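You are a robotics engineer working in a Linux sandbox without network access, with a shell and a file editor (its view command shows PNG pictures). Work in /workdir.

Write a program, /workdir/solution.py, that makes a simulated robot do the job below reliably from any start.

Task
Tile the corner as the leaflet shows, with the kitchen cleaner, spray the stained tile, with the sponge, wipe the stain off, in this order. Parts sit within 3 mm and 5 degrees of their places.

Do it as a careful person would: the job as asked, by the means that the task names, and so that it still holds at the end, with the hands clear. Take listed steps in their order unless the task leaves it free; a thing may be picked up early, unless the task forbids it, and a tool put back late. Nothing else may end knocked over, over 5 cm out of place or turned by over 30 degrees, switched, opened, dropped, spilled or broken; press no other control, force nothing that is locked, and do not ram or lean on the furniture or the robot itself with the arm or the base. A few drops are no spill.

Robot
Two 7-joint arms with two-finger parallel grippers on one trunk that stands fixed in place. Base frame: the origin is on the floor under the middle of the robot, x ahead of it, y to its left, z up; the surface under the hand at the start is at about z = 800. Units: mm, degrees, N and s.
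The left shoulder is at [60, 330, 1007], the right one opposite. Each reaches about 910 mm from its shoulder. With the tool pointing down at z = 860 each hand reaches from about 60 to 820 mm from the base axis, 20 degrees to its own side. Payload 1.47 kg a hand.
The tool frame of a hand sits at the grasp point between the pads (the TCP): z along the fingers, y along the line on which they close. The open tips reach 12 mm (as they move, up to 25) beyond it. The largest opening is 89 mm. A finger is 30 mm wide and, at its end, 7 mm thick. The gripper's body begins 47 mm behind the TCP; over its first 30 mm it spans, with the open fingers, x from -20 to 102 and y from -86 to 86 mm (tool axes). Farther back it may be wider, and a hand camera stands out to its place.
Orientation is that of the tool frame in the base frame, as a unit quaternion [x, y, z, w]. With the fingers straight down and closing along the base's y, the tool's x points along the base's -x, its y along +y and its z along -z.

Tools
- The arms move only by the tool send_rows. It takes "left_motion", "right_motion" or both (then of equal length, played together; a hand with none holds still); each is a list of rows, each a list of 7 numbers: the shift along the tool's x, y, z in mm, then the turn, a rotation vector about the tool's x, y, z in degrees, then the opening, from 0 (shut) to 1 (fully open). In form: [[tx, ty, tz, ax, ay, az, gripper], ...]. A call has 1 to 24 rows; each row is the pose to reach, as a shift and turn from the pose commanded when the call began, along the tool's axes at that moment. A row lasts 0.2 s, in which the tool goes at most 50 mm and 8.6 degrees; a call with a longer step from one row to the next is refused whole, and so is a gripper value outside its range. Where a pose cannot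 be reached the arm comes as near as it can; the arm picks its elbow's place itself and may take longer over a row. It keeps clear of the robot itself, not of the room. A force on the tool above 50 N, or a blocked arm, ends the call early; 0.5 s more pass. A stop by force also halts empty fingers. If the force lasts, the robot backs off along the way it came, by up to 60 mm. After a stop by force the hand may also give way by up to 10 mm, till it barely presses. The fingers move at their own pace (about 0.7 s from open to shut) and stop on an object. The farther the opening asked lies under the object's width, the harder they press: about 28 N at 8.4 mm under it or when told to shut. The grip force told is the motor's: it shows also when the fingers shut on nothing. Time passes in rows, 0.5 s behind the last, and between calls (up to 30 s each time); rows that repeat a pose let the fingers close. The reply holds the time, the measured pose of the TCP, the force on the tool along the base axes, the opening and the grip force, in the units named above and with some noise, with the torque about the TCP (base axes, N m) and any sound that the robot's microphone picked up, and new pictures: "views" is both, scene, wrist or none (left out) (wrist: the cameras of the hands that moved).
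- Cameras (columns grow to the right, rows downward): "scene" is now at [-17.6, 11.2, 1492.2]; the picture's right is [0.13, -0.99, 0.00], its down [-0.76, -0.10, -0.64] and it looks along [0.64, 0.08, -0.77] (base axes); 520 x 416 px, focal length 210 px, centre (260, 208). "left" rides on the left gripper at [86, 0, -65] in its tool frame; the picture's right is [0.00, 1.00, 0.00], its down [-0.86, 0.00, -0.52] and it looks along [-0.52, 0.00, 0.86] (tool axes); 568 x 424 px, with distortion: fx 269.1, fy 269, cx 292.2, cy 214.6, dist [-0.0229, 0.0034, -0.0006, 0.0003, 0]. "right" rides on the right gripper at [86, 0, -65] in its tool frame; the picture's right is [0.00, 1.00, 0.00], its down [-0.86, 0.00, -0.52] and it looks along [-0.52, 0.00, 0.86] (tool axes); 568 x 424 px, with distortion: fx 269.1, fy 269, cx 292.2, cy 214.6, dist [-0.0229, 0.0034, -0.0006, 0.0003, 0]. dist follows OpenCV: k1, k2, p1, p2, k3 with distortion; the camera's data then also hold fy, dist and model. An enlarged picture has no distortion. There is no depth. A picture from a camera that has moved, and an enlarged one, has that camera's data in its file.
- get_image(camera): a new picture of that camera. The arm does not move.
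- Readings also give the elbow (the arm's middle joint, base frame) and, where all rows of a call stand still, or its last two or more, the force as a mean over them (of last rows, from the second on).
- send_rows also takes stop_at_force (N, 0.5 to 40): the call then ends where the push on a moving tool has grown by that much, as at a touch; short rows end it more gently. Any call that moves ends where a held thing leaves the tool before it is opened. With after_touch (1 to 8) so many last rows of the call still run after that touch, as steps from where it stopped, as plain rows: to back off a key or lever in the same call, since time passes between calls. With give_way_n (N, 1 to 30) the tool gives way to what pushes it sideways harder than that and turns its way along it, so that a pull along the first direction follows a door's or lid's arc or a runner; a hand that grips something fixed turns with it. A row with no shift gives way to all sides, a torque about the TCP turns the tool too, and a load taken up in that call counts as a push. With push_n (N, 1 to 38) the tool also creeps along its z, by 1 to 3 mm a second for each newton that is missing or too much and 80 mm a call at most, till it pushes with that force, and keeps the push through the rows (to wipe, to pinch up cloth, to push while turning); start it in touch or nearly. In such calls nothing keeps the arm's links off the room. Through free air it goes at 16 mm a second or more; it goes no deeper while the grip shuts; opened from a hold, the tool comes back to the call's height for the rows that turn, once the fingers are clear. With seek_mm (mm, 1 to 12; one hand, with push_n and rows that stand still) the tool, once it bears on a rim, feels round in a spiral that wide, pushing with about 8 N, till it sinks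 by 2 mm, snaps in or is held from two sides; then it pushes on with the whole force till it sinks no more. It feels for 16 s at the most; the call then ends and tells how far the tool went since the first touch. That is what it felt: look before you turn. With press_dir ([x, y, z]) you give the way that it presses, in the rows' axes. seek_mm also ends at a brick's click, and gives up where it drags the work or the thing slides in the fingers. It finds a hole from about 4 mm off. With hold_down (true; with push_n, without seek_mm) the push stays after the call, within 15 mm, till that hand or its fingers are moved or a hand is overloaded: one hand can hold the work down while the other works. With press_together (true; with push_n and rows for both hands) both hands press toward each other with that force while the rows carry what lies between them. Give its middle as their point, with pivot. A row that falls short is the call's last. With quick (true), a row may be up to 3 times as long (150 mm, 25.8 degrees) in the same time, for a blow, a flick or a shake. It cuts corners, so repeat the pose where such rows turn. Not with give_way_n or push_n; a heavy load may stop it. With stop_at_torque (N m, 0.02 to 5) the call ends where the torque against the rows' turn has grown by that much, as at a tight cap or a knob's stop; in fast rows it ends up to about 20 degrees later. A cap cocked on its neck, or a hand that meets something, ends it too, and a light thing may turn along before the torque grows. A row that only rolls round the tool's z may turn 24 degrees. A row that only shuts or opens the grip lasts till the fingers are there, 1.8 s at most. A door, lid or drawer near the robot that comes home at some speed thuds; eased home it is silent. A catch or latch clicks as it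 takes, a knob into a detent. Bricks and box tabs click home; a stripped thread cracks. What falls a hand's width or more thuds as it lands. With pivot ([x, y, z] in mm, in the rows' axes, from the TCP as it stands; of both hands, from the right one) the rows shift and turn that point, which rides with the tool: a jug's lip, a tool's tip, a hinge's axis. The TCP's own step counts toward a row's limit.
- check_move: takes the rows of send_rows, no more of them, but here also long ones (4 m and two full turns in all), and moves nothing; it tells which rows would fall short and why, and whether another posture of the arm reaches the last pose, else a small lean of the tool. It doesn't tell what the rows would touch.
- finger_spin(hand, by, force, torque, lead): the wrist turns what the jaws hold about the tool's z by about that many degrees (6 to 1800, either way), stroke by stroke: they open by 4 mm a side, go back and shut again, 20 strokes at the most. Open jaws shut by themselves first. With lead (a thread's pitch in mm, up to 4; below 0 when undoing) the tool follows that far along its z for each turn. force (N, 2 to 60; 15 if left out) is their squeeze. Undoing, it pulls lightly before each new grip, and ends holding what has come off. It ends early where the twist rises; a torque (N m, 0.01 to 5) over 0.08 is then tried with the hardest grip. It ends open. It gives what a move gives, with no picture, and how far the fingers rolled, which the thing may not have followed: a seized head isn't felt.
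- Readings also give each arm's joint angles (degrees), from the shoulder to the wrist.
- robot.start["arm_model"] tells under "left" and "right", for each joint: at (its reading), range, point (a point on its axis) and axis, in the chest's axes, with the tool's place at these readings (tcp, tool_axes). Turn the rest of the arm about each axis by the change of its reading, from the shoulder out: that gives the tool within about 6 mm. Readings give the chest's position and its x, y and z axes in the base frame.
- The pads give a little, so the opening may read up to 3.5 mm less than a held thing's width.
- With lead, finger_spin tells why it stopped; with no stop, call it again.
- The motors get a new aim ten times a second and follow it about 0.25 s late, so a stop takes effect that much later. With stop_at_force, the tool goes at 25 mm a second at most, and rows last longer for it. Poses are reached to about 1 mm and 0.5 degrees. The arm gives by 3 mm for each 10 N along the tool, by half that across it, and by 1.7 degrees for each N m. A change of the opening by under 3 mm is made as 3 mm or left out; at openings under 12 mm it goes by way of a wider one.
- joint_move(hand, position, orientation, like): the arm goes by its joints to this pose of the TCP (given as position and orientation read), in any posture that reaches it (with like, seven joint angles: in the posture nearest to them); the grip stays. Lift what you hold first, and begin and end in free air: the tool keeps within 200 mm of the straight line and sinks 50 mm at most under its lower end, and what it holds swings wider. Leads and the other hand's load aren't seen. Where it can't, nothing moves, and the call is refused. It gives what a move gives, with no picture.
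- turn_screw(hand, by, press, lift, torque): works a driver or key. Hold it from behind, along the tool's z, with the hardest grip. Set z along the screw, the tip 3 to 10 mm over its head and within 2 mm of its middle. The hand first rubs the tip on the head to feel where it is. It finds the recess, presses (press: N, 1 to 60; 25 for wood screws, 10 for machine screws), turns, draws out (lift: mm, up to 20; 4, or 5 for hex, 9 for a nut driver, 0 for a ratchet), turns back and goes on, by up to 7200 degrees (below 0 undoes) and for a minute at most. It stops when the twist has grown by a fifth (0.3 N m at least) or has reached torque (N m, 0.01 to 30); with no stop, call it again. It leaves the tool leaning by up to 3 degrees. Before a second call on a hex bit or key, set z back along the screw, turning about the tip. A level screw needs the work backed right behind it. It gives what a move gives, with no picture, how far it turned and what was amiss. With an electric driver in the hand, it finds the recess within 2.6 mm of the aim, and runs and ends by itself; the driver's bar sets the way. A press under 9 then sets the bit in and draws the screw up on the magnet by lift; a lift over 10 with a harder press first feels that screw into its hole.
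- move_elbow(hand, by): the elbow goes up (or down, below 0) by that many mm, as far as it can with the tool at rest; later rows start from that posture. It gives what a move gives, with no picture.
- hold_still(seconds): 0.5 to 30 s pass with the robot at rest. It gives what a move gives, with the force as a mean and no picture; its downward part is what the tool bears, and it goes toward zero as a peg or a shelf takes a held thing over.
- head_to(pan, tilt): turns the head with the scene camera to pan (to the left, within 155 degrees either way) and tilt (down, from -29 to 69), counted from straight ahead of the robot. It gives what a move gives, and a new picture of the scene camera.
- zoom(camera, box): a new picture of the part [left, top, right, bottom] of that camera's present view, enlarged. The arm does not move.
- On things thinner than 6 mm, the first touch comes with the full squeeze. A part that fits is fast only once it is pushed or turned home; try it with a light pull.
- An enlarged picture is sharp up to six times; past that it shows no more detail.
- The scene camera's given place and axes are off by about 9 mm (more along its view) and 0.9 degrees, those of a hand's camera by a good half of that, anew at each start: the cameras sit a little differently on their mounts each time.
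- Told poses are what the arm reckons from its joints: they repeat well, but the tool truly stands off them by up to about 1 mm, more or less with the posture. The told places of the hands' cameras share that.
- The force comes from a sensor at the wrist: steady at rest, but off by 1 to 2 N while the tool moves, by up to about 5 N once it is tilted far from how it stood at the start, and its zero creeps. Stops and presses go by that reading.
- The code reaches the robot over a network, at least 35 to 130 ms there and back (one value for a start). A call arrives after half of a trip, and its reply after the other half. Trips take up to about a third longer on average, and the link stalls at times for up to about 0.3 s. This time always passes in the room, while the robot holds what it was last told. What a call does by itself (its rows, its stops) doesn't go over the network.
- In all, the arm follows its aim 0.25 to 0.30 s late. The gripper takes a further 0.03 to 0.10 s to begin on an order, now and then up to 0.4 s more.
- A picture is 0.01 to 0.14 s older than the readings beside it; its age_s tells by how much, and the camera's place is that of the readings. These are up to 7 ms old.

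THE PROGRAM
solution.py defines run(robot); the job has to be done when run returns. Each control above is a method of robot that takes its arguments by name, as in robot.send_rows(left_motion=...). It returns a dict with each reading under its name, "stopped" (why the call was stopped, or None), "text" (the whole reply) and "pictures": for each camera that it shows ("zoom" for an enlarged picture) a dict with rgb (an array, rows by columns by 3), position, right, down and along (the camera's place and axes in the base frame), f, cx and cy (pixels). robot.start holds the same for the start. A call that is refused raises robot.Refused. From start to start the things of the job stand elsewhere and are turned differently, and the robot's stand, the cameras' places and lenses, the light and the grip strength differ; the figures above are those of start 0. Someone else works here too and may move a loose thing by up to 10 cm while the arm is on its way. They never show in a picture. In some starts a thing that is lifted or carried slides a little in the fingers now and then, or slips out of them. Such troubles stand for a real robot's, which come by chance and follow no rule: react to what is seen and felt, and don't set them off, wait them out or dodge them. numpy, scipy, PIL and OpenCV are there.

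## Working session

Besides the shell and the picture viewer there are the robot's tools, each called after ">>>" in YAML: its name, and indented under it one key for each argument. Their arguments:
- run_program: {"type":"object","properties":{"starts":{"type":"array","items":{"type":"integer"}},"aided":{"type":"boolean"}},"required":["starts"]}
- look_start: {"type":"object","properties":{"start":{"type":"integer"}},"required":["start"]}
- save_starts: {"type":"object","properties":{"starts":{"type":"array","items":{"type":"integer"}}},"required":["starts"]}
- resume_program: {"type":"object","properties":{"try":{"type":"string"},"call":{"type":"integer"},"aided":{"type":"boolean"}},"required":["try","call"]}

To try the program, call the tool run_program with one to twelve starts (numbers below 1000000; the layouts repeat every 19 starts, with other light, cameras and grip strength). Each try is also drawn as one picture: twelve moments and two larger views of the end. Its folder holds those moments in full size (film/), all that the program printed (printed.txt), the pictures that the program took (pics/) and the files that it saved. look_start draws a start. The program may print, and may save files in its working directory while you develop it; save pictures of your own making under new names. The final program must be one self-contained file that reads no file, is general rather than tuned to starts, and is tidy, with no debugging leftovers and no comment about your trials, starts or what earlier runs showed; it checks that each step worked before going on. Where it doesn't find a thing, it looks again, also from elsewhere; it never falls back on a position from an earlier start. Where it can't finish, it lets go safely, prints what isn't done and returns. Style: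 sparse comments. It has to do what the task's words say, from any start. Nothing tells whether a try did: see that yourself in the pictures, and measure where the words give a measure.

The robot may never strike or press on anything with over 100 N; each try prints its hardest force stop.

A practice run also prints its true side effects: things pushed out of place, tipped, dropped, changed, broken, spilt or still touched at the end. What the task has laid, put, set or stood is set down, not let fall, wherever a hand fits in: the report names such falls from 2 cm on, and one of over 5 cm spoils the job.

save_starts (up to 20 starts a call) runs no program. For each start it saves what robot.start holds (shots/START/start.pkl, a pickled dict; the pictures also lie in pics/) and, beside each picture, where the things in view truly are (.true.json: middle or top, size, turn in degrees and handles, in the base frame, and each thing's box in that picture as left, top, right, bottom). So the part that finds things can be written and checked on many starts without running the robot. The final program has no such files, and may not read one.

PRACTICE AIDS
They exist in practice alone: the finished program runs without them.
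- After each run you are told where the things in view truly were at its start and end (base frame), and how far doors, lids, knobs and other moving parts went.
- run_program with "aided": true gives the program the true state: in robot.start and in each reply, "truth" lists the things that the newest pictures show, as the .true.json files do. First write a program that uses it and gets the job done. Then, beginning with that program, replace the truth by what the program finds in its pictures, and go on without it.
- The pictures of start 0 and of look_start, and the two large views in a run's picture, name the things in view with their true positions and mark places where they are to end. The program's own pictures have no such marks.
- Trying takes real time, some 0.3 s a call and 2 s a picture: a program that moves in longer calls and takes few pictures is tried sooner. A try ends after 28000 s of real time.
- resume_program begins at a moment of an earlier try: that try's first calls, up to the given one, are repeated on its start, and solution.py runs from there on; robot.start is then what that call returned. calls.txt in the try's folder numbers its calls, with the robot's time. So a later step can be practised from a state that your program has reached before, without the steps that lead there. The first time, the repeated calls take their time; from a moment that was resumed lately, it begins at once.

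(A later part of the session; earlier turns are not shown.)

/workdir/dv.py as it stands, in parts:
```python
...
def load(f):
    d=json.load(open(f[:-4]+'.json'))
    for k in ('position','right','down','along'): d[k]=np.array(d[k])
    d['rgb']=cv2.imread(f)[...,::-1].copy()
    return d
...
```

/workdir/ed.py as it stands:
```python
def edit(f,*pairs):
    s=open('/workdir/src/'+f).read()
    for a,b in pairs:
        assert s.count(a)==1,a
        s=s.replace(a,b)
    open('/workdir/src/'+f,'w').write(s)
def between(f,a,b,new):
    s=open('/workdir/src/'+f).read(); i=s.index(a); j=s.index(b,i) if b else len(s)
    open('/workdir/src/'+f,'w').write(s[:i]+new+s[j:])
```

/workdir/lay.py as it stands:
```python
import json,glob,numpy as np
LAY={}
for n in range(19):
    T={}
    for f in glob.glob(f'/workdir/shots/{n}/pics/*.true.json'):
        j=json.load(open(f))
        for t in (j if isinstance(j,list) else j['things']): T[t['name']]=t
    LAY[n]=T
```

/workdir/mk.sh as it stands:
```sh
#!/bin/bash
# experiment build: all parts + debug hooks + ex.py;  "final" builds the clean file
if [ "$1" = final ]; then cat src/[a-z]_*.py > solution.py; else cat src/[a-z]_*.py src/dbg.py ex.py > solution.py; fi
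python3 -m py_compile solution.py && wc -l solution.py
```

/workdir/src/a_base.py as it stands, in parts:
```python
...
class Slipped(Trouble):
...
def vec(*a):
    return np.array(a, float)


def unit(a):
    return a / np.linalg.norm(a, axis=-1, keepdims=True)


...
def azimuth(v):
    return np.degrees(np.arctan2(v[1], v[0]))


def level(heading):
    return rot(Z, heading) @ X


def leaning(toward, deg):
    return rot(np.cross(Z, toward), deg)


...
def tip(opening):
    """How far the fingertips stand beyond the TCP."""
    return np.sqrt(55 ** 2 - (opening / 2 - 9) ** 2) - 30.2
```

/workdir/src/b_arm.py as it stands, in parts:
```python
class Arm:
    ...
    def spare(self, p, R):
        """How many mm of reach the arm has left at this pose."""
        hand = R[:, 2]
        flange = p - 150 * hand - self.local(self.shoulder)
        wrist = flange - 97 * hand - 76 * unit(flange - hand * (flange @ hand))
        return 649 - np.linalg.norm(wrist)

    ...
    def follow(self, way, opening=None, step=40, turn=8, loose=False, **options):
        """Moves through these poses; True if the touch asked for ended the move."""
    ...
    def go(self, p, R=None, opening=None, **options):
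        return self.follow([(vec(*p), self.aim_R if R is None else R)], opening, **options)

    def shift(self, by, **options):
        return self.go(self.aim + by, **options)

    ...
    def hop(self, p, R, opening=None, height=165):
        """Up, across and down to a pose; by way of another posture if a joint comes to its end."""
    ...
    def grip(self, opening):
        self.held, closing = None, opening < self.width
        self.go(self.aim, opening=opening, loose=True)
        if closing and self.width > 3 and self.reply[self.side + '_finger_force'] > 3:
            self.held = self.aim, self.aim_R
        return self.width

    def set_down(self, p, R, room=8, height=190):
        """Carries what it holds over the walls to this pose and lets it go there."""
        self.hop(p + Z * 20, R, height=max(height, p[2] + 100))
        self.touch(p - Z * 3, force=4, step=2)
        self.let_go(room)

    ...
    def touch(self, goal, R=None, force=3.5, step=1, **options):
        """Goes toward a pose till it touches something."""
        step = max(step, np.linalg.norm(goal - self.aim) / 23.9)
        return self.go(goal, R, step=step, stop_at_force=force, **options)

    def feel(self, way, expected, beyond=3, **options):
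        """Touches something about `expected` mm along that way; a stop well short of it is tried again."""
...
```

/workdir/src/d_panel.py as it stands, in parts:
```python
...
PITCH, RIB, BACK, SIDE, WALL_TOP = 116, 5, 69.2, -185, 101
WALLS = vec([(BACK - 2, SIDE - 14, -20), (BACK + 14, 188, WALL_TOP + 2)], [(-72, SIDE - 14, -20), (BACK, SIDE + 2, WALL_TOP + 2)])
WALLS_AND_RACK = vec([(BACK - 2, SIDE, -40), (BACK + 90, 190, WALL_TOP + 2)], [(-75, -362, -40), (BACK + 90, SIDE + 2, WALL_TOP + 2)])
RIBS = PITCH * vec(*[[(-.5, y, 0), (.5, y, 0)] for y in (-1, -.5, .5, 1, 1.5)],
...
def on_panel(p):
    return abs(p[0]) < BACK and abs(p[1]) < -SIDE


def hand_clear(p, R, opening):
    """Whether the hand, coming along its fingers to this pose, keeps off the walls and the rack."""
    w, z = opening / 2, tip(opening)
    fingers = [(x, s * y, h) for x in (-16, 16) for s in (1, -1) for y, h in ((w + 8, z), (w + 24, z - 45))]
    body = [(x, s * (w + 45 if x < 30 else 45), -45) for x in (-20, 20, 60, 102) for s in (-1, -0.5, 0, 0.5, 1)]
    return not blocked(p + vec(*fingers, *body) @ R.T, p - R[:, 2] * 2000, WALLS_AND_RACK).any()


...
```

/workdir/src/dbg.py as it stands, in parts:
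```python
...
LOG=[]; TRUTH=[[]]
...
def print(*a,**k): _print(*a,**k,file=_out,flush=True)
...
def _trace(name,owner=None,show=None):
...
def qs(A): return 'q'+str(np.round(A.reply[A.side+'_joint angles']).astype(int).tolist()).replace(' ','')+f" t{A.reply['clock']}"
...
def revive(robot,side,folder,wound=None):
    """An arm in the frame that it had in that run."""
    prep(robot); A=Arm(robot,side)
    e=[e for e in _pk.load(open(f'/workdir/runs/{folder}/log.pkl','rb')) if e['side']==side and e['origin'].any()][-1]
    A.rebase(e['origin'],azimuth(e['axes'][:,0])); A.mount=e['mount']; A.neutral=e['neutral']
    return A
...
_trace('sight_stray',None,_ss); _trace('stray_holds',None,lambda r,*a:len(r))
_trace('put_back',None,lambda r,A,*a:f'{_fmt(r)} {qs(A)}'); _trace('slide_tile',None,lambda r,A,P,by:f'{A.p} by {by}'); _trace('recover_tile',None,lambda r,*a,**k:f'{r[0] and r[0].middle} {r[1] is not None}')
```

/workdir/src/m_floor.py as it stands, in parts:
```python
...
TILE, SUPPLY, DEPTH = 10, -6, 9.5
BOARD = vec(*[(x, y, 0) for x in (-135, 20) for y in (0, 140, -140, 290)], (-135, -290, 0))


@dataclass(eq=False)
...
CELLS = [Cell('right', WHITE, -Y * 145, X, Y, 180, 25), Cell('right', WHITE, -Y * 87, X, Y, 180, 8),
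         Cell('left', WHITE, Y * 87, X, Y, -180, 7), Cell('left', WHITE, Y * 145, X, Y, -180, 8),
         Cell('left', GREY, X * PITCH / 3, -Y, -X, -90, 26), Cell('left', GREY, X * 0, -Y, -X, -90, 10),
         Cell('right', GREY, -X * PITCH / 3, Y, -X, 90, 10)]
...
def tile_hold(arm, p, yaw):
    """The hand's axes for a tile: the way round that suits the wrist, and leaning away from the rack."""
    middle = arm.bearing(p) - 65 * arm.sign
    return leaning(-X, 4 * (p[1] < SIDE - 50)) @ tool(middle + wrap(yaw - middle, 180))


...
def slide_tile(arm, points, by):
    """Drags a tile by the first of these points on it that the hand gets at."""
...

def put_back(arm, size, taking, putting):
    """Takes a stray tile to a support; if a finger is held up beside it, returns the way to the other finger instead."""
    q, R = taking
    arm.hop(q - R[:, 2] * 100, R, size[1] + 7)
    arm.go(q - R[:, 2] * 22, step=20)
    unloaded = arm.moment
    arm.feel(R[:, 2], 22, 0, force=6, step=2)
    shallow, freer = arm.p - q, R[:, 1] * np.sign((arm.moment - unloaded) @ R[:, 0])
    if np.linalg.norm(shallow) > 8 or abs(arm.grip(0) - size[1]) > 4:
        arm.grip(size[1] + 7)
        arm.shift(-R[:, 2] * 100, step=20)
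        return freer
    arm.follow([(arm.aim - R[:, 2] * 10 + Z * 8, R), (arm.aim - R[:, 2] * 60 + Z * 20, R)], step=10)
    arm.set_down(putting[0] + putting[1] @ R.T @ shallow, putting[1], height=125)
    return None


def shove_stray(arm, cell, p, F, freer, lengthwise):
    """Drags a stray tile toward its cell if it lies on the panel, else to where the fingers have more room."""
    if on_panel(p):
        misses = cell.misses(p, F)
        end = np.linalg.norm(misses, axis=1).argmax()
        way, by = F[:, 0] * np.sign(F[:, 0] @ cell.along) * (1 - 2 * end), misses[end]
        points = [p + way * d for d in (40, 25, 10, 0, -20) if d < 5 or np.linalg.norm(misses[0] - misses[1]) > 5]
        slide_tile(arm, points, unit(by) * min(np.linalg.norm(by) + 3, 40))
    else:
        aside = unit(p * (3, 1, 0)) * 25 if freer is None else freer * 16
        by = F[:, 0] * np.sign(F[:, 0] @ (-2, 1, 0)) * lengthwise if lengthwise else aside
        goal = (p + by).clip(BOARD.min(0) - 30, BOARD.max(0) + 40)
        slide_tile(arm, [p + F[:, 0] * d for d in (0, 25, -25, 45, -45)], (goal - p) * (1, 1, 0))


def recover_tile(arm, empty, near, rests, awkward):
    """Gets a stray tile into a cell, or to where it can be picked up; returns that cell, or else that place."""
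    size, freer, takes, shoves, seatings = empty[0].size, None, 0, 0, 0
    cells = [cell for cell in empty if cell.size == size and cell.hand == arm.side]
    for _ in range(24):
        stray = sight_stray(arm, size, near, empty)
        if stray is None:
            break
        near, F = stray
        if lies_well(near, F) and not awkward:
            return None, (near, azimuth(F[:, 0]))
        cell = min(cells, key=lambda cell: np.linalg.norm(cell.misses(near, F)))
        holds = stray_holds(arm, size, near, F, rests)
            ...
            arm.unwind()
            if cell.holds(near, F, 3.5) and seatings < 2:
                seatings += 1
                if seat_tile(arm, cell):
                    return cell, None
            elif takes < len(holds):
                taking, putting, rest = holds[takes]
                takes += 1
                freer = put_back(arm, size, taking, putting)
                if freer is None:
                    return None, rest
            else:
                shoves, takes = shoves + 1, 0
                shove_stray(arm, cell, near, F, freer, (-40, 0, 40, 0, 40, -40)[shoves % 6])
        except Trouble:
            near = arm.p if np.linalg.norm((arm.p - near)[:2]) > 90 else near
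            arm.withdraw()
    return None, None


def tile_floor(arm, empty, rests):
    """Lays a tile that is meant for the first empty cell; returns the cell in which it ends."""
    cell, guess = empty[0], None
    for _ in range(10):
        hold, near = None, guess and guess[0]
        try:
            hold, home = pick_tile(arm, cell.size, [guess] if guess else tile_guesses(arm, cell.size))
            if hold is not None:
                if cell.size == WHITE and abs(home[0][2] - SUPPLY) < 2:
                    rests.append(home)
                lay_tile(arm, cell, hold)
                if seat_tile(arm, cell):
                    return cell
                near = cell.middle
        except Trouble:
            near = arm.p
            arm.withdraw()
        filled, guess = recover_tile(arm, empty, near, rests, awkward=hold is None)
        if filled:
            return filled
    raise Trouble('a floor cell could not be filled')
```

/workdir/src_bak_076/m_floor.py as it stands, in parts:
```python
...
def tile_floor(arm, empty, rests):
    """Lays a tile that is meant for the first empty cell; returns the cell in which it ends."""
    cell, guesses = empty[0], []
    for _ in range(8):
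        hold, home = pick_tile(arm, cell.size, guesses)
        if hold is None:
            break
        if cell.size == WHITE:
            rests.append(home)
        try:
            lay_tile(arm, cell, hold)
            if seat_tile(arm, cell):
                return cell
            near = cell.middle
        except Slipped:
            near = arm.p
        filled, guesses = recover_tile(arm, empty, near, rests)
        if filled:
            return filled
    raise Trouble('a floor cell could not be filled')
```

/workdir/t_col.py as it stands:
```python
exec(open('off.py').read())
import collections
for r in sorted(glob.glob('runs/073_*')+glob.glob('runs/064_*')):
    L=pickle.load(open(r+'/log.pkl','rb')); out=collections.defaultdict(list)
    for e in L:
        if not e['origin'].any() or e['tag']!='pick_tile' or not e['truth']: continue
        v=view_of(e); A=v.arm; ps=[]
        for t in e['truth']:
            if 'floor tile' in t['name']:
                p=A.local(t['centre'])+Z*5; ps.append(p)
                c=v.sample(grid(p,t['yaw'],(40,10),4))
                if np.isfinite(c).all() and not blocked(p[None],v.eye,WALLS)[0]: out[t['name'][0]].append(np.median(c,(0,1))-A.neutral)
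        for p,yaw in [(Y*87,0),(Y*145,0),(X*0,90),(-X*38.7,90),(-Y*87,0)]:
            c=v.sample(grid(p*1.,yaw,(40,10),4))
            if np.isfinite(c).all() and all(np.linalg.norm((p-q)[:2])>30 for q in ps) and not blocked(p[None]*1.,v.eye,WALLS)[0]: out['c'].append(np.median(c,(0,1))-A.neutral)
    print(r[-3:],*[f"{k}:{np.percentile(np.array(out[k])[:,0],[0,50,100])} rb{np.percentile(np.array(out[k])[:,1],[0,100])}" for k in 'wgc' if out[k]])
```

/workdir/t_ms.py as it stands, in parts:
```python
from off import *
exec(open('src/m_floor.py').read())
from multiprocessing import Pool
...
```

>>> resume_program:
  try: "079_start225"
  call: 272
  aided: true

```text
start 225: the program ran to its end; ended at 1219 s after 353 calls; force stops 0; side effects: none; picture: runs/080_start225/film.png
truly, at the start (base frame, mm): white floor tile middle [385.0, 385.0, 824.0], turned 0.0 degrees; white floor tile middle [358.0, 255.0, 824.0], turned -90.0 degrees; white floor tile middle [358.0, -39.0, 824.0], turned -90.0 degrees; white floor tile middle [358.0, -186.0, 824.0], turned -90.0 degrees; grey floor tile middle [532.0, 365.0, 824.0], turned 0.0 degrees; grey floor tile middle [532.0, 435.0, 824.0], turned 0.0 degrees; grey floor tile middle [358.0, 108.0, 824.0], turned -90.0 degrees; skirting tile middle [579.0, -186.0, 863.0], turned -90.0 degrees; stained tile middle [435.0, -186.0, 863.0], turned -90.0 degrees; skirting tile middle [483.0, -186.0, 863.0], turned -90.0 degrees; skirting tile middle [531.0, -186.0, 863.0], turned -90.0 degrees; kitchen cleaner middle [858.0, -205.0, 935.0], turned 120.0 degrees; sponge middle [687.0, -197.0, 816.0]; corner panel middle [506.0, 110.0, 873.0], turned -90.0 degrees; tiling board middle [455.0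, 90.0, 816.0], turned -90.0 degrees
truly, at the end (base frame, mm): white floor tile middle [500.0, 261.0, 840.0], turned 180.0 degrees; white floor tile middle [501.0, 203.0, 840.0], turned 180.0 degrees; white floor tile middle [500.0, -29.0, 840.0], turned 0.0 degrees; white floor tile middle [500.0, 29.0, 840.0], turned 0.0 degrees; grey floor tile middle [539.0, 116.0, 840.0], turned -90.0 degrees; grey floor tile middle [501.0, 116.0, 840.0], turned -90.0 degrees; grey floor tile middle [411.0, 99.0, 822.0], turned -90.0 degrees; skirting tile middle [579.0, -186.0, 863.0], turned -90.0 degrees; stained tile middle [435.0, -186.0, 863.0], turned -90.0 degrees; skirting tile middle [483.0, -186.0, 863.0], turned -90.0 degrees; skirting tile middle [531.0, -186.0, 863.0], turned -90.0 degrees; kitchen cleaner middle [858.0, -205.0, 935.0], turned 120.0 degrees; sponge middle [687.0, -197.0, 816.0]; tiling board middle [455.0, 90.0, 816.0], turned -90.0 degrees; corner panel middle [506.0, 110.0, 873.0], turned -90.0 degrees; blue-topped spray bottle middle [821.0, 69.0, 911.0], turned -97.0 degrees
truly, parts that move: left double base unit door turns from 0 (shut) to 108 (open) degrees: 0 at the start, 0 to 0 on the way, 0 at the end; top drawer slides from 0 (shut) to 475 (open) mm: 0 at the start, 0 to 0 on the way, 0 at the end; blue trigger turns from 0 (shut) to 30 (open) degrees: -0 at the start, -0 to -0 on the way, -0 at the end; second drawer slides from 0 (shut) to 475 (open) mm: 0 at the start, 0 to 0 on the way, 0 at the end
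```

```bash
cd /workdir && python3 - <<'E'
from ed import *
f='m_floor.py'
between(f,'def put_back','def recover_tile','''def put_back(arm, size, taking, putting):
    """Takes a stray tile to a support; False if a finger is held up beside it."""
    q, R = taking
    arm.hop(q - R[:, 2] * 100, R, size[1] + 7)
    arm.go(q - R[:, 2] * 22, step=20)
    arm.feel(R[:, 2], 22, 0, force=6, step=2)
    shallow = arm.p - q
    if np.linalg.norm(shallow) > 8 or abs(arm.grip(0) - size[1]) > 4:
        arm.grip(size[1] + 7)
        arm.shift(-R[:, 2] * 100, step=20)
        return False
    arm.follow([(arm.aim - R[:, 2] * 10 + Z * 8, R), (arm.aim - R[:, 2] * 60 + Z * 20, R)], step=10)
    arm.set_down(putting[0] + putting[1] @ R.T @ shallow, putting[1], height=125)
    return True


def drag_stray(arm, cell, p, F):
    """Drags a tile that lies on the panel toward its cell."""
    misses = cell.misses(p, F)
    end = np.linalg.norm(misses, axis=1).argmax()
    way, by = F[:, 0] * np.sign(F[:, 0] @ cell.along) * (1 - 2 * end), misses[end]
    points = [p + way * d for d in (40, 25, 10, 0, -20) if d < 5 or np.linalg.norm(misses[0] - misses[1]) > 5]
    slide_tile(arm, points, unit(by) * min(np.linalg.norm(by) + 3, 40))


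def push_stray(arm, size, p, F, first):
    """Pushes a tile on the board by an end, slantwise, toward the free lane in front of the panel."""
    off = (p - p.clip(-vec(BACK, -SIDE, 0), vec(BACK, -SIDE, 0))) * (1, 1, 0)
    across = level(azimuth(F[:, 0]) + 90)
    aside = across * np.clip((unit(off) * 55 - off) @ across, -35, 35)
    for end in vec(first, -first) * np.sign((p - LANE) @ F[:, 0]):
        out = unit(F[:, 0] * (end, end, 0))
        R, by = tile_hold(arm, p, azimuth(out)), aside - out * 45
        q = p + F @ (end * size[0] / 2, 0, -TILE / 2) + out * 20 + Z * (tip(0) - 4)
        if all(hand_clear(point, R, 0) and arm.spare(point + Z * 110, R) > 5 for point in (q, q + by)):
            arm.hop(q + Z * 90, R, 0, 125)
            arm.go(q + Z * 25, step=20)
            if arm.feel(-Z, 25, 0, force=5, step=2):
                arm.shift(Z * 2)
            arm.touch(arm.aim + by, force=10, step=2.5)
            arm.follow([(arm.aim - unit(by) * 4, R), (arm.aim - unit(by) * 4 + Z * 60, R)], step=12)
            return


''')
edit(f,('''    size, freer, takes, shoves, seatings = empty[0].size, None, 0, 0, 0''','''    size, takes, pushes, seatings = empty[0].size, 0, 0, 0'''),
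('''                freer = put_back(arm, size, taking, putting)
                if freer is None:
                    return None, rest
            else:
                shoves, takes = shoves + 1, 0
                shove_stray(arm, cell, near, F, freer, (-40, 0, 40, 0, 40, -40)[shoves % 6])
''','''                if put_back(arm, size, taking, putting):
                    return None, rest
            elif on_panel(near):
                takes = 0
                drag_stray(arm, cell, near, F)
            else:
                pushes, takes = pushes + 1, 0
                push_stray(arm, size, near, F, -1 if pushes % 3 == 2 else 1)
'''),
("(-135, -290, 0))\n","(-135, -290, 0))\nLANE = vec(-115, 70, 0)\n"))
edit('d_panel.py',('''WALLS_AND_RACK = vec([(BACK - 2, SIDE, -40), (BACK + 90, 190, WALL_TOP + 2)], [(-75, -362, -40), (BACK + 90, SIDE + 2, WALL_TOP + 2)])''',
'''IN_THE_WAY = vec([(BACK - 2, SIDE, -40), (BACK + 90, 190, WALL_TOP + 2)], [(-75, -362, -40), (BACK + 90, SIDE + 2, WALL_TOP + 2)],
                 [(-BACK, SIDE, -40), (BACK, -SIDE, -5)])'''),('2000, WALLS_AND_RACK','2000, IN_THE_WAY'),('keeps off the walls and the rack','keeps off the panel, its walls and the rack'))
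edit('dbg.py',("_trace('put_back',None","_trace('push_stray',None,lambda r,A,*a:f'{A.p} {qs(A)}'); _trace('put_back',None"))
E
./mk.sh
```

```text
1621 solution.py
```

>>> resume_program:
  try: "079_start225"
  call: 272
  aided: true

```text
start 225: the program ran to its end; ended at 568 s after 20 calls; force stops 0; side effects: none; picture: runs/081_start225/film.png
truly, at the start (base frame, mm): white floor tile middle [385.0, 385.0, 824.0], turned 0.0 degrees; white floor tile middle [358.0, 255.0, 824.0], turned -90.0 degrees; white floor tile middle [358.0, -39.0, 824.0], turned -90.0 degrees; white floor tile middle [358.0, -186.0, 824.0], turned -90.0 degrees; grey floor tile middle [532.0, 365.0, 824.0], turned 0.0 degrees; grey floor tile middle [532.0, 435.0, 824.0], turned 0.0 degrees; grey floor tile middle [358.0, 108.0, 824.0], turned -90.0 degrees; skirting tile middle [579.0, -186.0, 863.0], turned -90.0 degrees; stained tile middle [435.0, -186.0, 863.0], turned -90.0 degrees; skirting tile middle [483.0, -186.0, 863.0], turned -90.0 degrees; skirting tile middle [531.0, -186.0, 863.0], turned -90.0 degrees; kitchen cleaner middle [858.0, -205.0, 935.0], turned 120.0 degrees; sponge middle [687.0, -197.0, 816.0]; corner panel middle [506.0, 110.0, 873.0], turned -90.0 degrees; tiling board middle [455.0, 90.0, 816.0], turned -90.0 degrees
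truly, at the end (base frame, mm): white floor tile middle [500.0, 261.0, 840.0], turned 180.0 degrees; white floor tile middle [500.0, 203.0, 840.0], turned 180.0 degrees; white floor tile middle [500.0, -29.0, 840.0], turned 0.0 degrees; white floor tile middle [500.0, 29.0, 840.0], turned 0.0 degrees; grey floor tile middle [539.0, 116.0, 840.0], turned -90.0 degrees; grey floor tile middle [500.0, 116.0, 840.0], turned -90.0 degrees; grey floor tile middle [400.0, 137.0, 816.0], turned -92.0 degrees; skirting tile middle [579.0, -186.0, 863.0], turned -90.0 degrees; stained tile middle [435.0, -186.0, 863.0], turned -90.0 degrees; skirting tile middle [483.0, -186.0, 863.0], turned -90.0 degrees; skirting tile middle [531.0, -186.0, 863.0], turned -90.0 degrees; kitchen cleaner middle [858.0, -205.0, 935.0], turned 120.0 degrees; sponge middle [687.0, -197.0, 816.0]; tiling board middle [455.0, 90.0, 816.0], turned -90.0 degrees; corner panel middle [506.0, 110.0, 873.0], turned -90.0 degrees; measuring jug middle [775.0, 250.0, 872.0], turned 110.0 degrees
truly, parts that move: blue trigger turns from 0 (shut) to 30 (open) degrees: -0 at the start, -0 to -0 on the way, -0 at the end; left double base unit door turns from 0 (shut) to 108 (open) degrees: 0 at the start, 0 to 0 on the way, 0 at the end
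```

```bash
cd /workdir && cat runs/081_start225/dbg.txt | sed 's/  */ /g' | cut -c1-170 | head -70
```

```text
 sight_stray [-86.9 -17.8 -13.5] y90 r-27 p-0 TRUE [-87.5 -17.6 -12.3] y-90.0 t26 #2
 stray_holds 0
 feel False -2.5 push_stray [-119.4 -53.2 66.6] q[52,11,-1,115,0,54,-40] t554.7
 sight_stray [-100.5 21.7 -20.9] y88 r-0 p-1 TRUE [-100.4 21.4 -18.3] y-92.0 t0 #4
 recover_tile None True
None (array([-100.5, 21.7, -15.9]), np.float64(88.48838026490685)) q[47,33,5,72,6,87,-144] t568.3
```

```bash
cd /workdir && python3 - <<'E'
from ed import *
edit('d_panel.py',("[(-BACK, SIDE, -40), (BACK, -SIDE, -5)])","[(-BACK, SIDE, -40), (BACK, -SIDE, -5)], [(-78, -170, -40), (0, 170, -19)])"),("keeps off the panel, its walls and the rack","keeps off the walls, the rack, the panel and its batten"))
edit('m_floor.py',("for _ in range(24):","for _ in range(20):"),("    for _ in range(10):\n        hold, near","    for _ in range(8):\n        hold, near"))
E
cat > ex.py <<'E'
_pt=pick_tile; _n=[0]
def pick_tile(*a):
    _n[0]+=1
    if _n[0]==1: raise Slipped('resume')
    return _pt(*a)
def run(robot):
  try:
    A=revive(robot,'right','079_start225')
    rests=[(vec(-142,-302,-6),90),(vec(-142,-155,-6),90),(vec(-142,139,-6),90)]
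    tile_floor(A,[CELLS[-1]],rests)
  except Exception as e:
    import traceback; print(traceback.format_exc())
  finally: _pk.dump(LOG,open('log.pkl','wb'))
E
./mk.sh
```

```text
1623 solution.py
```

>>> resume_program:
  try: "079_start225"
  call: 272
  aided: true

```text
start 225: the program ran to its end; ended at 1101 s after 282 calls; force stops 0; side effects: none; picture: runs/082_start225/film.png
truly, at the start (base frame, mm): white floor tile middle [385.0, 385.0, 824.0], turned 0.0 degrees; white floor tile middle [358.0, 255.0, 824.0], turned -90.0 degrees; white floor tile middle [358.0, -39.0, 824.0], turned -90.0 degrees; white floor tile middle [358.0, -186.0, 824.0], turned -90.0 degrees; grey floor tile middle [532.0, 365.0, 824.0], turned 0.0 degrees; grey floor tile middle [532.0, 435.0, 824.0], turned 0.0 degrees; grey floor tile middle [358.0, 108.0, 824.0], turned -90.0 degrees; skirting tile middle [579.0, -186.0, 863.0], turned -90.0 degrees; stained tile middle [435.0, -186.0, 863.0], turned -90.0 degrees; skirting tile middle [483.0, -186.0, 863.0], turned -90.0 degrees; skirting tile middle [531.0, -186.0, 863.0], turned -90.0 degrees; kitchen cleaner middle [858.0, -205.0, 935.0], turned 120.0 degrees; sponge middle [687.0, -197.0, 816.0]; corner panel middle [506.0, 110.0, 873.0], turned -90.0 degrees; tiling board middle [455.0, 90.0, 816.0], turned -90.0 degrees
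truly, at the end (base frame, mm): white floor tile middle [500.0, 261.0, 840.0], turned 180.0 degrees; white floor tile middle [501.0, 203.0, 840.0], turned 180.0 degrees; white floor tile middle [500.0, -29.0, 840.0], turned 0.0 degrees; white floor tile middle [500.0, 29.0, 840.0], turned 0.0 degrees; grey floor tile middle [539.0, 116.0, 840.0], turned -90.0 degrees; grey floor tile middle [500.0, 116.0, 840.0], turned -90.0 degrees; grey floor tile middle [462.0, 116.0, 840.0], turned -90.0 degrees; skirting tile middle [579.0, -186.0, 863.0], turned -90.0 degrees; stained tile middle [435.0, -186.0, 863.0], turned -90.0 degrees; skirting tile middle [483.0, -186.0, 863.0], turned -90.0 degrees; skirting tile middle [531.0, -186.0, 863.0], turned -90.0 degrees; kitchen cleaner middle [858.0, -205.0, 935.0], turned 120.0 degrees; corner panel middle [506.0, 110.0, 873.0], turned -90.0 degrees; tiling board middle [455.0, 90.0, 816.0], turned -90.0 degrees; measuring jug middle [775.0, 250.0, 872.0], turned 110.0 degrees; spray head middle [821.0, 72.0, 945.0], turned -97.0 degrees
truly, parts that move: blue trigger turns from 0 (shut) to 30 (open) degrees: -0 at the start, -0 to -0 on the way, -0 at the end; left double base unit door turns from 0 (shut) to 108 (open) degrees: 0 at the start, 0 to 0 on the way, 0 at the end; top drawer slides from 0 (shut) to 475 (open) mm: 0 at the start, 0 to 0 on the way, 0 at the end; second drawer slides from 0 (shut) to 475 (open) mm: 0 at the start, 0 to 0 on the way, 0 at the end
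```

```bash
cd /workdir && cat runs/082_start225/dbg.txt | sed 's/  */ /g' | cut -c1-170 | head -70
```

```text
 sight_stray [-87.1 -17.7 -13.3] y90 r-27 p-1 TRUE [-87.5 -17.6 -12.3] y-90.0 t26 #2
 stray_holds 0
 feel False -1.8 push_stray [-119.8 -52. 67.3] q[53,11,-2,114,1,54,-39] t554.8
 sight_stray [-100.2 21.7 -20.8] y89 r0 p-1 TRUE [-100.4 21.4 -18.3] y-91.0 t0 #4
 stray_holds 0
 feel False -2.6 push_stray [-121.1 56.3 58. ] q[68,28,-13,92,7,60,-36] t586.6
 sight_stray [-103. -16.3 -19. ] y94 r0 p1 TRUE [-103.5 -15.6 -18.3] y-86.0 t0 #6
 stray_holds 2
 feel True -17.8 put_back False q[71,40,-19,65,0,92,-40] t614.7
 sight_stray [-102.9 -16.2 -20. ] y94 r0 p1 TRUE [-103.5 -15.6 -18.3] y-86.0 t0 #8
 stray_holds 1
 feel False -1.6 push_stray [-98.7 -91.9 59.2] q[70,10,-25,118,5,53,-52] t641.2
 sight_stray [-102.9 -15.2 -20.7] y94 r-1 p1 TRUE [-103.5 -14.6 -18.3] y-86.0 t0 #10
 stray_holds 1
 feel True -16.3 put_back False q[80,22,-31,94,12,66,-47] t669.8
 sight_stray [-102.8 -15.1 -20.4] y94 r-1 p0 TRUE [-103.5 -14.6 -18.3] y-86.0 t0 #12
 stray_holds 2
 feel True -9.5 put_back False q[86,25,-38,94,16,66,-50] t698.4
 swing right 1 1.6 q[54,24,1,58,-1,97,-39] t701.8
 sight_stray [-103. -15.1 -20.1] y94 r-0 p1 TRUE [-103.5 -14.6 -18.3] y-86.0 t0 #14
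 stray_holds 2
 feel True -1.6 push_stray [-121.1 -52.1 63.5] q[50,11,1,115,0,54,-43] t733.1
 sight_stray [-106.7 23.4 -19.5] y88 r1 p-1 TRUE [-106.4 23.4 -18.3] y-91.0 t0 #16
 stray_holds 3
 feel True -9.7 put_back False q[60,22,-7,91,3,68,-36] t763.0
 sight_stray [-106.4 23.3 -20.2] y89 r1 p-1 TRUE [-106.4 23.4 -18.3] y-91.0 t0 #18
 stray_holds 3
 feel True -9.1 put_back False q[60,17,-9,99,3,66,-38] t792.7
 sight_stray [-106.3 23.2 -19.8] y89 r1 p-1 TRUE [-106.4 23.4 -18.3] y-91.0 t0 #20
 stray_holds 3
 feel True -10.7 put_back False q[67,32,-15,78,8,74,-37] t821.7
 sight_stray [-106.4 23.3 -19.8] y89 r1 p-1 TRUE [-106.4 23.4 -18.3] y-91.0 t0 #22
 stray_holds 3
 feel False -1.5 push_stray [-122.4 59.2 59.7] q[77,30,-24,90,14,62,-40] t851.3
 sight_stray [-108.6 -15.6 -19. ] y93 r0 p1 TRUE [-108.5 -14.6 -18.3] y-87.0 t0 #24
 stray_holds 3
 feel True -8.4 put_back False q[78,17,-30,101,11,64,-49] t880.7
 sight_stray [-108.7 -15.5 -20.5] y93 r-1 p0 TRUE [-108.5 -14.6 -18.3] y-87.0 t0 #26
 stray_holds 3
 feel True -9.0 put_back False q[85,24,-37,94,15,66,-49] t909.7
 swing right 1 1.6 q[54,25,2,56,-1,99,-38] t913.1
 sight_stray [-108.6 -15.4 -20. ] y93 r-0 p1 TRUE [-108.5 -14.6 -18.3] y-87.0 t0 #28
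 stray_holds 3
 feel True -10.0 put_back False q[51,9,-2,110,1,60,-44] t941.1
 sight_stray [-108.8 -15. -20.1] y93 r-3 p0 TRUE [-108.5 -14.6 -18.3] y-87.0 t0 #30
 stray_holds 3
 feel True -1.0 push_stray [-121.1 -52.1 63.4] q[56,11,-5,115,1,54,-44] t971.4
 sight_stray [-112. 23.8 -19.3] y90 r0 p-1 TRUE [-112.4 23.5 -18.3] y-90.0 t0 #32
 stray_holds 3
 feel True -8.0 put_back False q[65,21,-12,94,4,66,-38] t1001.6
 sight_stray [-111.9 23.6 -20.4] y90 r-0 p0 TRUE [-112.4 23.5 -18.3] y-90.0 t0 #34
 stray_holds 3
 feel False -1.5 put_back True q[69,1,-21,129,0,50,-42] t1040.0
 recover_tile None True
 loose_tiles (([-142.2 -154. -6.7] 89.52))
 probe -5.51 for [-142.4 -179. -6.7]
 feel False 0.7 pick_tile [-142.6 -178.7 8.7] w 35.5 q[63,-2,-21,142,-1,40,-47] t1059.9
 feel False 1.4 feel True -0.5 feel True -0.8 lay_tile q[66,25,-18,99,-6,56,-37] t1077.8
 probe 9.62 for [-38.7 0. 10. ]
 probe 9.42 for [-38.7 -42. 10. ]
 probe 9.52 for [-50.4 0. 10. ]
 seat_tile True
 tile_floor [-38.7 -0. -0. ] ======
```

```bash
cd /workdir && python3 - <<'E'
from ed import *
edit('d_panel.py',("[(-78, -170, -40), (0, 170, -19)]","[(-80, -170, -40), (0, 170, -19)]"))
between('m_floor.py','def push_stray','def recover_tile','''def push_stray(arm, size, p, F, first):
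    """Pushes a tile on the board slantwise toward the free lane in front of the panel, with one pad on its end."""
    off = (p - p.clip(-vec(BACK, -SIDE, 0), vec(BACK, -SIDE, 0))) * (1, 1, 0)
    across = level(azimuth(F[:, 0]) + 90)
    aside = across * np.clip((unit(off) * 58 - off) @ across, -35, 35)
    for end in vec(first, -first) * np.sign((p - LANE) @ F[:, 0]):
        out = unit(F[:, 0] * (end, end, 0))
        R, by = leaning(out, 15) @ tile_hold(arm, p, azimuth(across)), aside - out * 45
        pad = R @ (0, 44.5 * np.sign(R[:, 1] @ out), tip(89))
        q = p + F @ (end * size[0] / 2, 0, -TILE / 2) + out * 5 - Z * 2 - pad
        if all(hand_clear(point + Z * 5, R, 89) and arm.spare(point + Z * 110, R) > 5 for point in (q, q + by)):
            arm.hop(q + Z * 90, R, 89, 125)
            arm.go(q + Z * 25, step=20)
            if arm.feel(-Z, 25, 0, force=5, step=2):
                arm.shift(Z * 1.5)
            arm.touch(arm.aim + by, force=10, step=2.5)
            arm.follow([(arm.aim - unit(by) * 4, R), (arm.aim - unit(by) * 4 + Z * 60, R)], step=12)
            return


''')
edit('m_floor.py',("-1 if pushes % 3 == 2 else 1","1 if pushes % 3 else -1"))
E
./mk.sh
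```

```text
1624 solution.py
```

>>> resume_program:
  try: "079_start225"
  call: 272
  aided: true

```text
start 225: the program ran to its end; ended at 940 s after 206 calls; force stops 0; side effects: none; picture: runs/083_start225/film.png
truly, at the start (base frame, mm): white floor tile middle [385.0, 385.0, 824.0], turned 0.0 degrees; white floor tile middle [358.0, 255.0, 824.0], turned -90.0 degrees; white floor tile middle [358.0, -39.0, 824.0], turned -90.0 degrees; white floor tile middle [358.0, -186.0, 824.0], turned -90.0 degrees; grey floor tile middle [532.0, 365.0, 824.0], turned 0.0 degrees; grey floor tile middle [532.0, 435.0, 824.0], turned 0.0 degrees; grey floor tile middle [358.0, 108.0, 824.0], turned -90.0 degrees; skirting tile middle [579.0, -186.0, 863.0], turned -90.0 degrees; stained tile middle [435.0, -186.0, 863.0], turned -90.0 degrees; skirting tile middle [483.0, -186.0, 863.0], turned -90.0 degrees; skirting tile middle [531.0, -186.0, 863.0], turned -90.0 degrees; kitchen cleaner middle [858.0, -205.0, 935.0], turned 120.0 degrees; sponge middle [687.0, -197.0, 816.0]; corner panel middle [506.0, 110.0, 873.0], turned -90.0 degrees; tiling board middle [455.0, 90.0, 816.0], turned -90.0 degrees
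truly, at the end (base frame, mm): white floor tile middle [500.0, 261.0, 840.0], turned 180.0 degrees; white floor tile middle [500.0, 203.0, 840.0], turned 180.0 degrees; white floor tile middle [500.0, -29.0, 840.0], turned 0.0 degrees; white floor tile middle [500.0, 29.0, 840.0], turned 0.0 degrees; grey floor tile middle [539.0, 116.0, 840.0], turned -90.0 degrees; grey floor tile middle [500.0, 116.0, 840.0], turned -90.0 degrees; grey floor tile middle [461.0, 116.0, 840.0], turned -90.0 degrees; skirting tile middle [579.0, -186.0, 863.0], turned -90.0 degrees; stained tile middle [435.0, -186.0, 863.0], turned -90.0 degrees; skirting tile middle [483.0, -186.0, 863.0], turned -90.0 degrees; skirting tile middle [531.0, -186.0, 863.0], turned -90.0 degrees; kitchen cleaner middle [858.0, -205.0, 935.0], turned 120.0 degrees; corner panel middle [506.0, 110.0, 873.0], turned -90.0 degrees; tiling board middle [455.0, 90.0, 816.0], turned -90.0 degrees; measuring jug middle [775.0, 250.0, 872.0], turned 110.0 degrees; spray head middle [821.0, 72.0, 945.0], turned -97.0 degrees
truly, parts that move: blue trigger turns from 0 (shut) to 30 (open) degrees: -0 at the start, -0 to -0 on the way, -0 at the end; left double base unit door turns from 0 (shut) to 108 (open) degrees: 0 at the start, 0 to 0 on the way, 0 at the end; top drawer slides from 0 (shut) to 475 (open) mm: 0 at the start, 0 to 0 on the way, 0 at the end
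```

```bash
cd /workdir && cat runs/083_start225/dbg.txt | sed 's/  */ /g' | cut -c1-170 | head -50
```

```text
 sight_stray [-87.1 -17.5 -13.1] y90 r-27 p-1 TRUE [-87.5 -17.6 -12.3] y-90.0 t26 #2
 stray_holds 0
 feel False -1.3 push_stray [-119.2 2.6 68.7] q[46,12,6,117,13,40,-137] t551.4
 sight_stray [-103.6 14.6 -19.5] y86 r-1 p-0 TRUE [-103.4 14.4 -18.3] y-93.0 t0 #4
 stray_holds 1
 feel True -14.0 put_back False q[41,-2,4,129,20,39,-56] t581.2
 sight_stray [-103.4 14.6 -19.9] y86 r-1 p-1 TRUE [-103.4 14.4 -18.3] y-93.0 t0 #6
 stray_holds 1
 feel False -0.2 push_stray [-112.9 17.7 61.4] q[41,15,12,114,8,39,-130] t608.9
 sight_stray [-105.6 38.3 -20.6] y86 r-0 p0 TRUE [-106.4 38.4 -18.3] y-94.0 t0 #8
 stray_holds 2
 feel True -21.5 put_back False q[36,0,11,133,52,28,-82] t638.9
 sight_stray [-106. 38.1 -19.3] y86 r1 p0 TRUE [-106.4 38.4 -18.3] y-94.0 t0 #10
 stray_holds 2
 feel True -9.0 put_back False q[46,18,8,98,-2,64,-32] t669.2
 sight_stray [-105.9 37.9 -19.4] y86 r1 p1 TRUE [-106.4 38.4 -18.3] y-94.0 t0 #12
 stray_holds 2
 feel False 0.5 push_stray [-127.3 19.6 61.6] q[50,33,12,82,-13,80,-112] t697.0
 sight_stray [-113.8 -2.9 -20.4] y90 r2 p1 TRUE [-113.4 -2.5 -18.3] y-90.0 t0 #14
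 stray_holds 3
 feel True -8.1 put_back False q[49,18,4,98,0,65,-37] t728.1
 sight_stray [-113.4 -2.3 -20.1] y90 r2 p-0 TRUE [-113.4 -2.5 -18.3] y-90.0 t0 #16
 stray_holds 3
 feel True -8.0 put_back False q[50,12,0,106,1,63,-41] t756.9
 sight_stray [-113.4 -2.3 -20.7] y90 r1 p0 TRUE [-113.4 -2.5 -18.3] y-90.0 t0 #18
 stray_holds 3
 feel True -8.6 put_back False q[54,11,-4,107,2,62,-41] t785.5
 sight_stray [-113.4 -2.4 -20.2] y90 r2 p0 TRUE [-113.4 -2.5 -18.3] y-90.0 t0 #20
 stray_holds 3
 feel False -0.3 push_stray [-117.7 -10.7 61. ] q[49,11,2,120,15,38,-140] t810.2
 sight_stray [-113.6 9.2 -21.9] y90 r1 p0 TRUE [-113.4 9.5 -18.3] y-90.0 t0 #22
 stray_holds 3
 feel True -10.4 put_back False q[60,19,-7,97,4,64,-38] t841.9
 sight_stray [-113.4 8.6 -20.2] y90 r2 p2 TRUE [-113.4 9.5 -18.3] y-90.0 t0 #24
 stray_holds 3
 feel False -1.4 put_back True q[61,0,-13,129,0,50,-42] t879.2
 recover_tile None True
 loose_tiles (([-141.2 -155.3 -7.1] 90.05))
 probe -5.51 for [-141.1 -180.3 -7.1]
 feel False 0.3 pick_tile [-141.4 -179.6 8.9] w 35.5 q[55,-2,-14,141,-1,40,-48] t898.7
 feel True -1.3 feel True -0.5 feel True 0.2 lay_tile q[61,24,-11,98,-9,57,-35] t918.2
 probe 9.42 for [-38.7 0. 10. ]
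 probe 9.62 for [-38.7 -42. 10. ]
 probe 9.52 for [-50.4 0. 10. ]
 seat_tile True
 tile_floor [-38.7 -0. -0. ] ======
```

```bash
cd /workdir && cat fk.py | head -40; grep -h -o '"name": "[^"]*leaflet[^}]*}' shots/2/pics/*.true.json | head -3; python3 - <<'E'
import json,glob
for s in (2,10):
  for f in glob.glob(f'/workdir/shots/{s}/pics/*scene*.true.json'):
    J=json.load(open(f)); J=J if isinstance(J,list) else J.get('things',J)
    for t in J:
        if 'leaf' in t['name']: print(s,t)
E
```

```text
"""Kinematic stand-in for the robot: joint tracks of the cleaner steps."""
import pickle,sys,os
from kin import Kin,Rot
from lay import LAY
exec(''.join(open('src/'+f).read() for f in sorted(os.listdir('src')) if f[1]=='_'))
np.set_printoptions(precision=0,suppress=True,linewidth=190)
S=pickle.load(open('shots/10/start.pkl','rb'))
class Fake:
    class Refused(Exception): pass
    def __init__(s,q):
        s.K={k:Kin(S,k) for k in ('left','right')}; s.q={k:np.array(v,float) for k,v in q.items()}; s.w={'left':89,'right':89}; s.tag=''; s.rec=[]; s.cmd={}
        s.start={**S,**s.reply()}
        for k in s.q: s.cmd[k]=s.K[k].fk(s.q[k])[:2]
    def reply(s):
        r={'stopped':None,'text':'click','clock':0}
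        for k in s.q:
            t,R,P,A=s.K[k].fk(s.q[k])
            r.update({k+'_position':t,k+'_orientation':Rot.from_matrix(R).as_quat(),k+'_ft_force':[0,0,0],k+'_width':s.w[k],k+'_finger_force':20,k+'_joint angles':s.q[k].copy()})
        return r
    def jac(s,k,q):
        t,Q,P,A=s.K[k].fk(q); return t,Q,np.hstack([np.cross(A,t-P),200*A]).T,P
    def solve(s,k,q,p,R,n=4,like=None):
        lim=s.K[k].lim
        for it in range(n):
            a,Q,J,P=s.jac(k,q); e=np.r_[p-a,200*Rot.from_matrix(R@Q.T).as_rotvec()]
            Jp=J.T@np.linalg.inv(J@J.T+4*np.eye(6)); d=np.degrees(Jp@e)
            if like is not None: d+=(np.eye(7)-np.linalg.pinv(J)@J)@(like-q)*.3
            q=np.clip(q+d*min(1,15/max(abs(d).max(),1e-9)),lim[:,0],lim[:,1])
        return q,np.linalg.norm(e)
    def note(s,k,kind='r'):
        t,Q,J,P=s.jac(k,s.q[k]); s.rec.append((s.tag,k,s.q[k].copy(),t,P[3],np.linalg.svd(J)[1][-1],kind,Q,P[5]))
    def send_rows(s,views=None,**o):
        k='left' if 'left_motion' in o else 'right'; p0,R0=s.cmd[k]; last=np.zeros(6)
        for row in o[k+'_motion']:
            row=np.array(row); m=np.ceil(max(np.linalg.norm(row[:3]-last[:3])/20,np.linalg.norm(turn_of(turned(last[3:]).T@turned(row[3:6])))/4,1))
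            for t in np.arange(1,m+1)/m:
                p=p0+R0@(last[:3]+(row[:3]-last[:3])*t); R=R0@turned(last[3:])@turned(turn_of(turned(last[3:]).T@turned(row[3:6]))*t)
                s.q[k],e=s.solve(k,s.q[k],p,R,3)
            last=row[:6]; s.note(k); s.w[k]=max(row[6]*89,s.stop)
        s.cmd[k]=p,R
```

View /workdir/runs/079_start211/film.png

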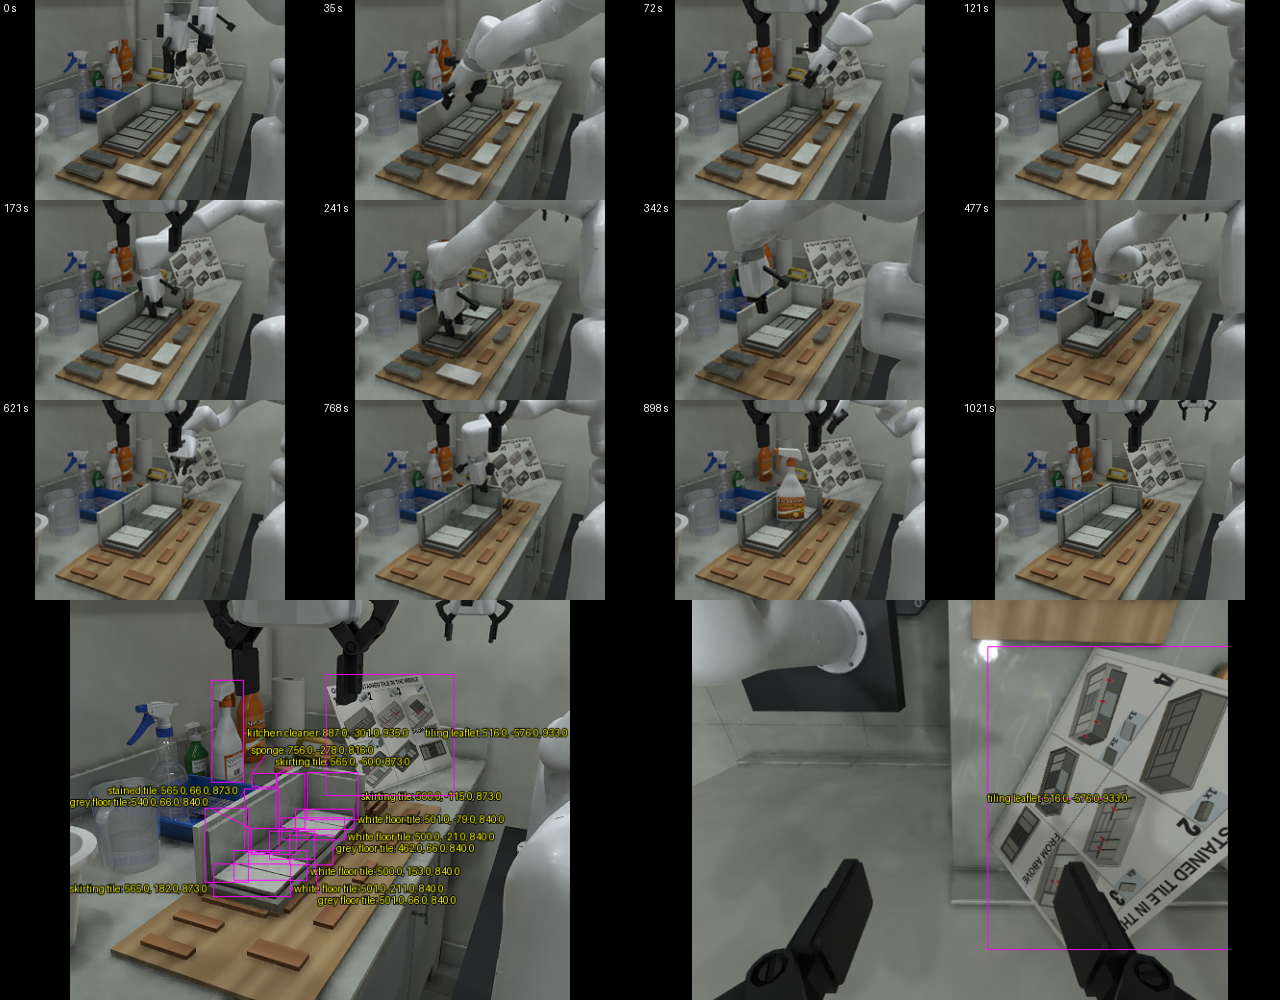

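```bash
cd /workdir && grep -l leaflet shots/*/pics/*.true.json | head -3; python3 - <<'E'
import json,glob
n=0
for f in sorted(glob.glob('/workdir/shots/*/pics/*.true.json')):
    J=json.load(open(f)); J=J if isinstance(J,list) else J.get('things',J)
    for t in J:
        if 'leaf' in t['name'] and n<4: print(f,t); n+=1
E
cat kin.py | head -30; grep -n -i "leaf\|keep" t_col.py lay.py | head
```

```text
shots/13/pics/000_left.true.json
shots/13/pics/000_right.true.json
shots/13/pics/000_scene.true.json
/workdir/shots/13/pics/000_left.true.json {'name': 'tiling leaflet', 'centre': [420.0, -675.0, 933.0], 'size': [420.0, 193.0, 265.0], 'yaw': -110.0, 'tilt': 0, 'foot_top_z': [800.0, 1065.0], 'box': [-5, 175, 31, 262]}
/workdir/shots/13/pics/000_right.true.json {'name': 'tiling leaflet', 'centre': [420.0, -675.0, 933.0], 'size': [420.0, 193.0, 265.0], 'yaw': -110.0, 'tilt': 0, 'foot_top_z': [800.0, 1065.0], 'box': [-4, 46, 263, 397]}
/workdir/shots/13/pics/000_scene.true.json {'name': 'tiling leaflet', 'centre': [420.0, -675.0, 933.0], 'size': [420.0, 193.0, 265.0], 'yaw': -110.0, 'tilt': 0, 'foot_top_z': [800.0, 1065.0], 'box': [243, 96, 334, 179]}
/workdir/shots/18/pics/000_left.true.json {'name': 'tiling leaflet', 'centre': [470.0, -675.0, 933.0], 'size': [420.0, 193.0, 265.0], 'yaw': -110.0, 'tilt': 0, 'foot_top_z': [800.0, 1065.0]}
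import numpy as np,pickle
from scipy.spatial.transform import Rotation as Rot
def axrot(a,t):
    K=np.array([[0,-a[2],a[1]],[a[2],0,-a[0]],[-a[1],a[0],0]])
    return np.eye(3)+np.sin(t)*K+(1-np.cos(t))*K@K
class Kin:
    def __init__(s,start,side):
        m=start['arm_model'][side]; C=np.array(start['chest axes']).T; o=np.array(start['chest position'])
        s.q0=np.array(m['at']); s.lim=np.array(m['range']); s.pt=np.array(m['point'])@C.T+o
        s.ax=np.array(m['axis'])@C.T; s.ax/=np.linalg.norm(s.ax,axis=1)[:,None]
        s.tcp=C@m['tcp']+o; s.R=Rot.from_matrix(C@np.array(m['tool_axes']).T).as_matrix()
    def fk(s,q):
        R=np.eye(3); t=np.zeros(3); P=[];A=[]
        for p,a,d in zip(s.pt,s.ax,np.radians(q-s.q0)):
            P.append(R@p+t); A.append(R@a); M=axrot(a,d); t=t+R@(p-M@p); R=R@M
        return R@s.tcp+t,R@s.R,np.array(P),np.array(A)
    def ik(s,p,R,q,it=60):
        q=np.array(q,float)
        for _ in range(it):
            t,Q,P,A=s.fk(q)
            e=np.r_[p-t,200*Rot.from_matrix(R@Q.T).as_rotvec()]
            if np.linalg.norm(e)<.3: return q
            J=np.hstack([np.cross(A,t-P),200*A]).T
            d=np.degrees(J.T@np.linalg.solve(J@J.T+100*np.eye(6),e))
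            q=np.clip(q+d*min(1,20/abs(d).max()),s.lim[:,0]+4,s.lim[:,1]-4)
        return None
```

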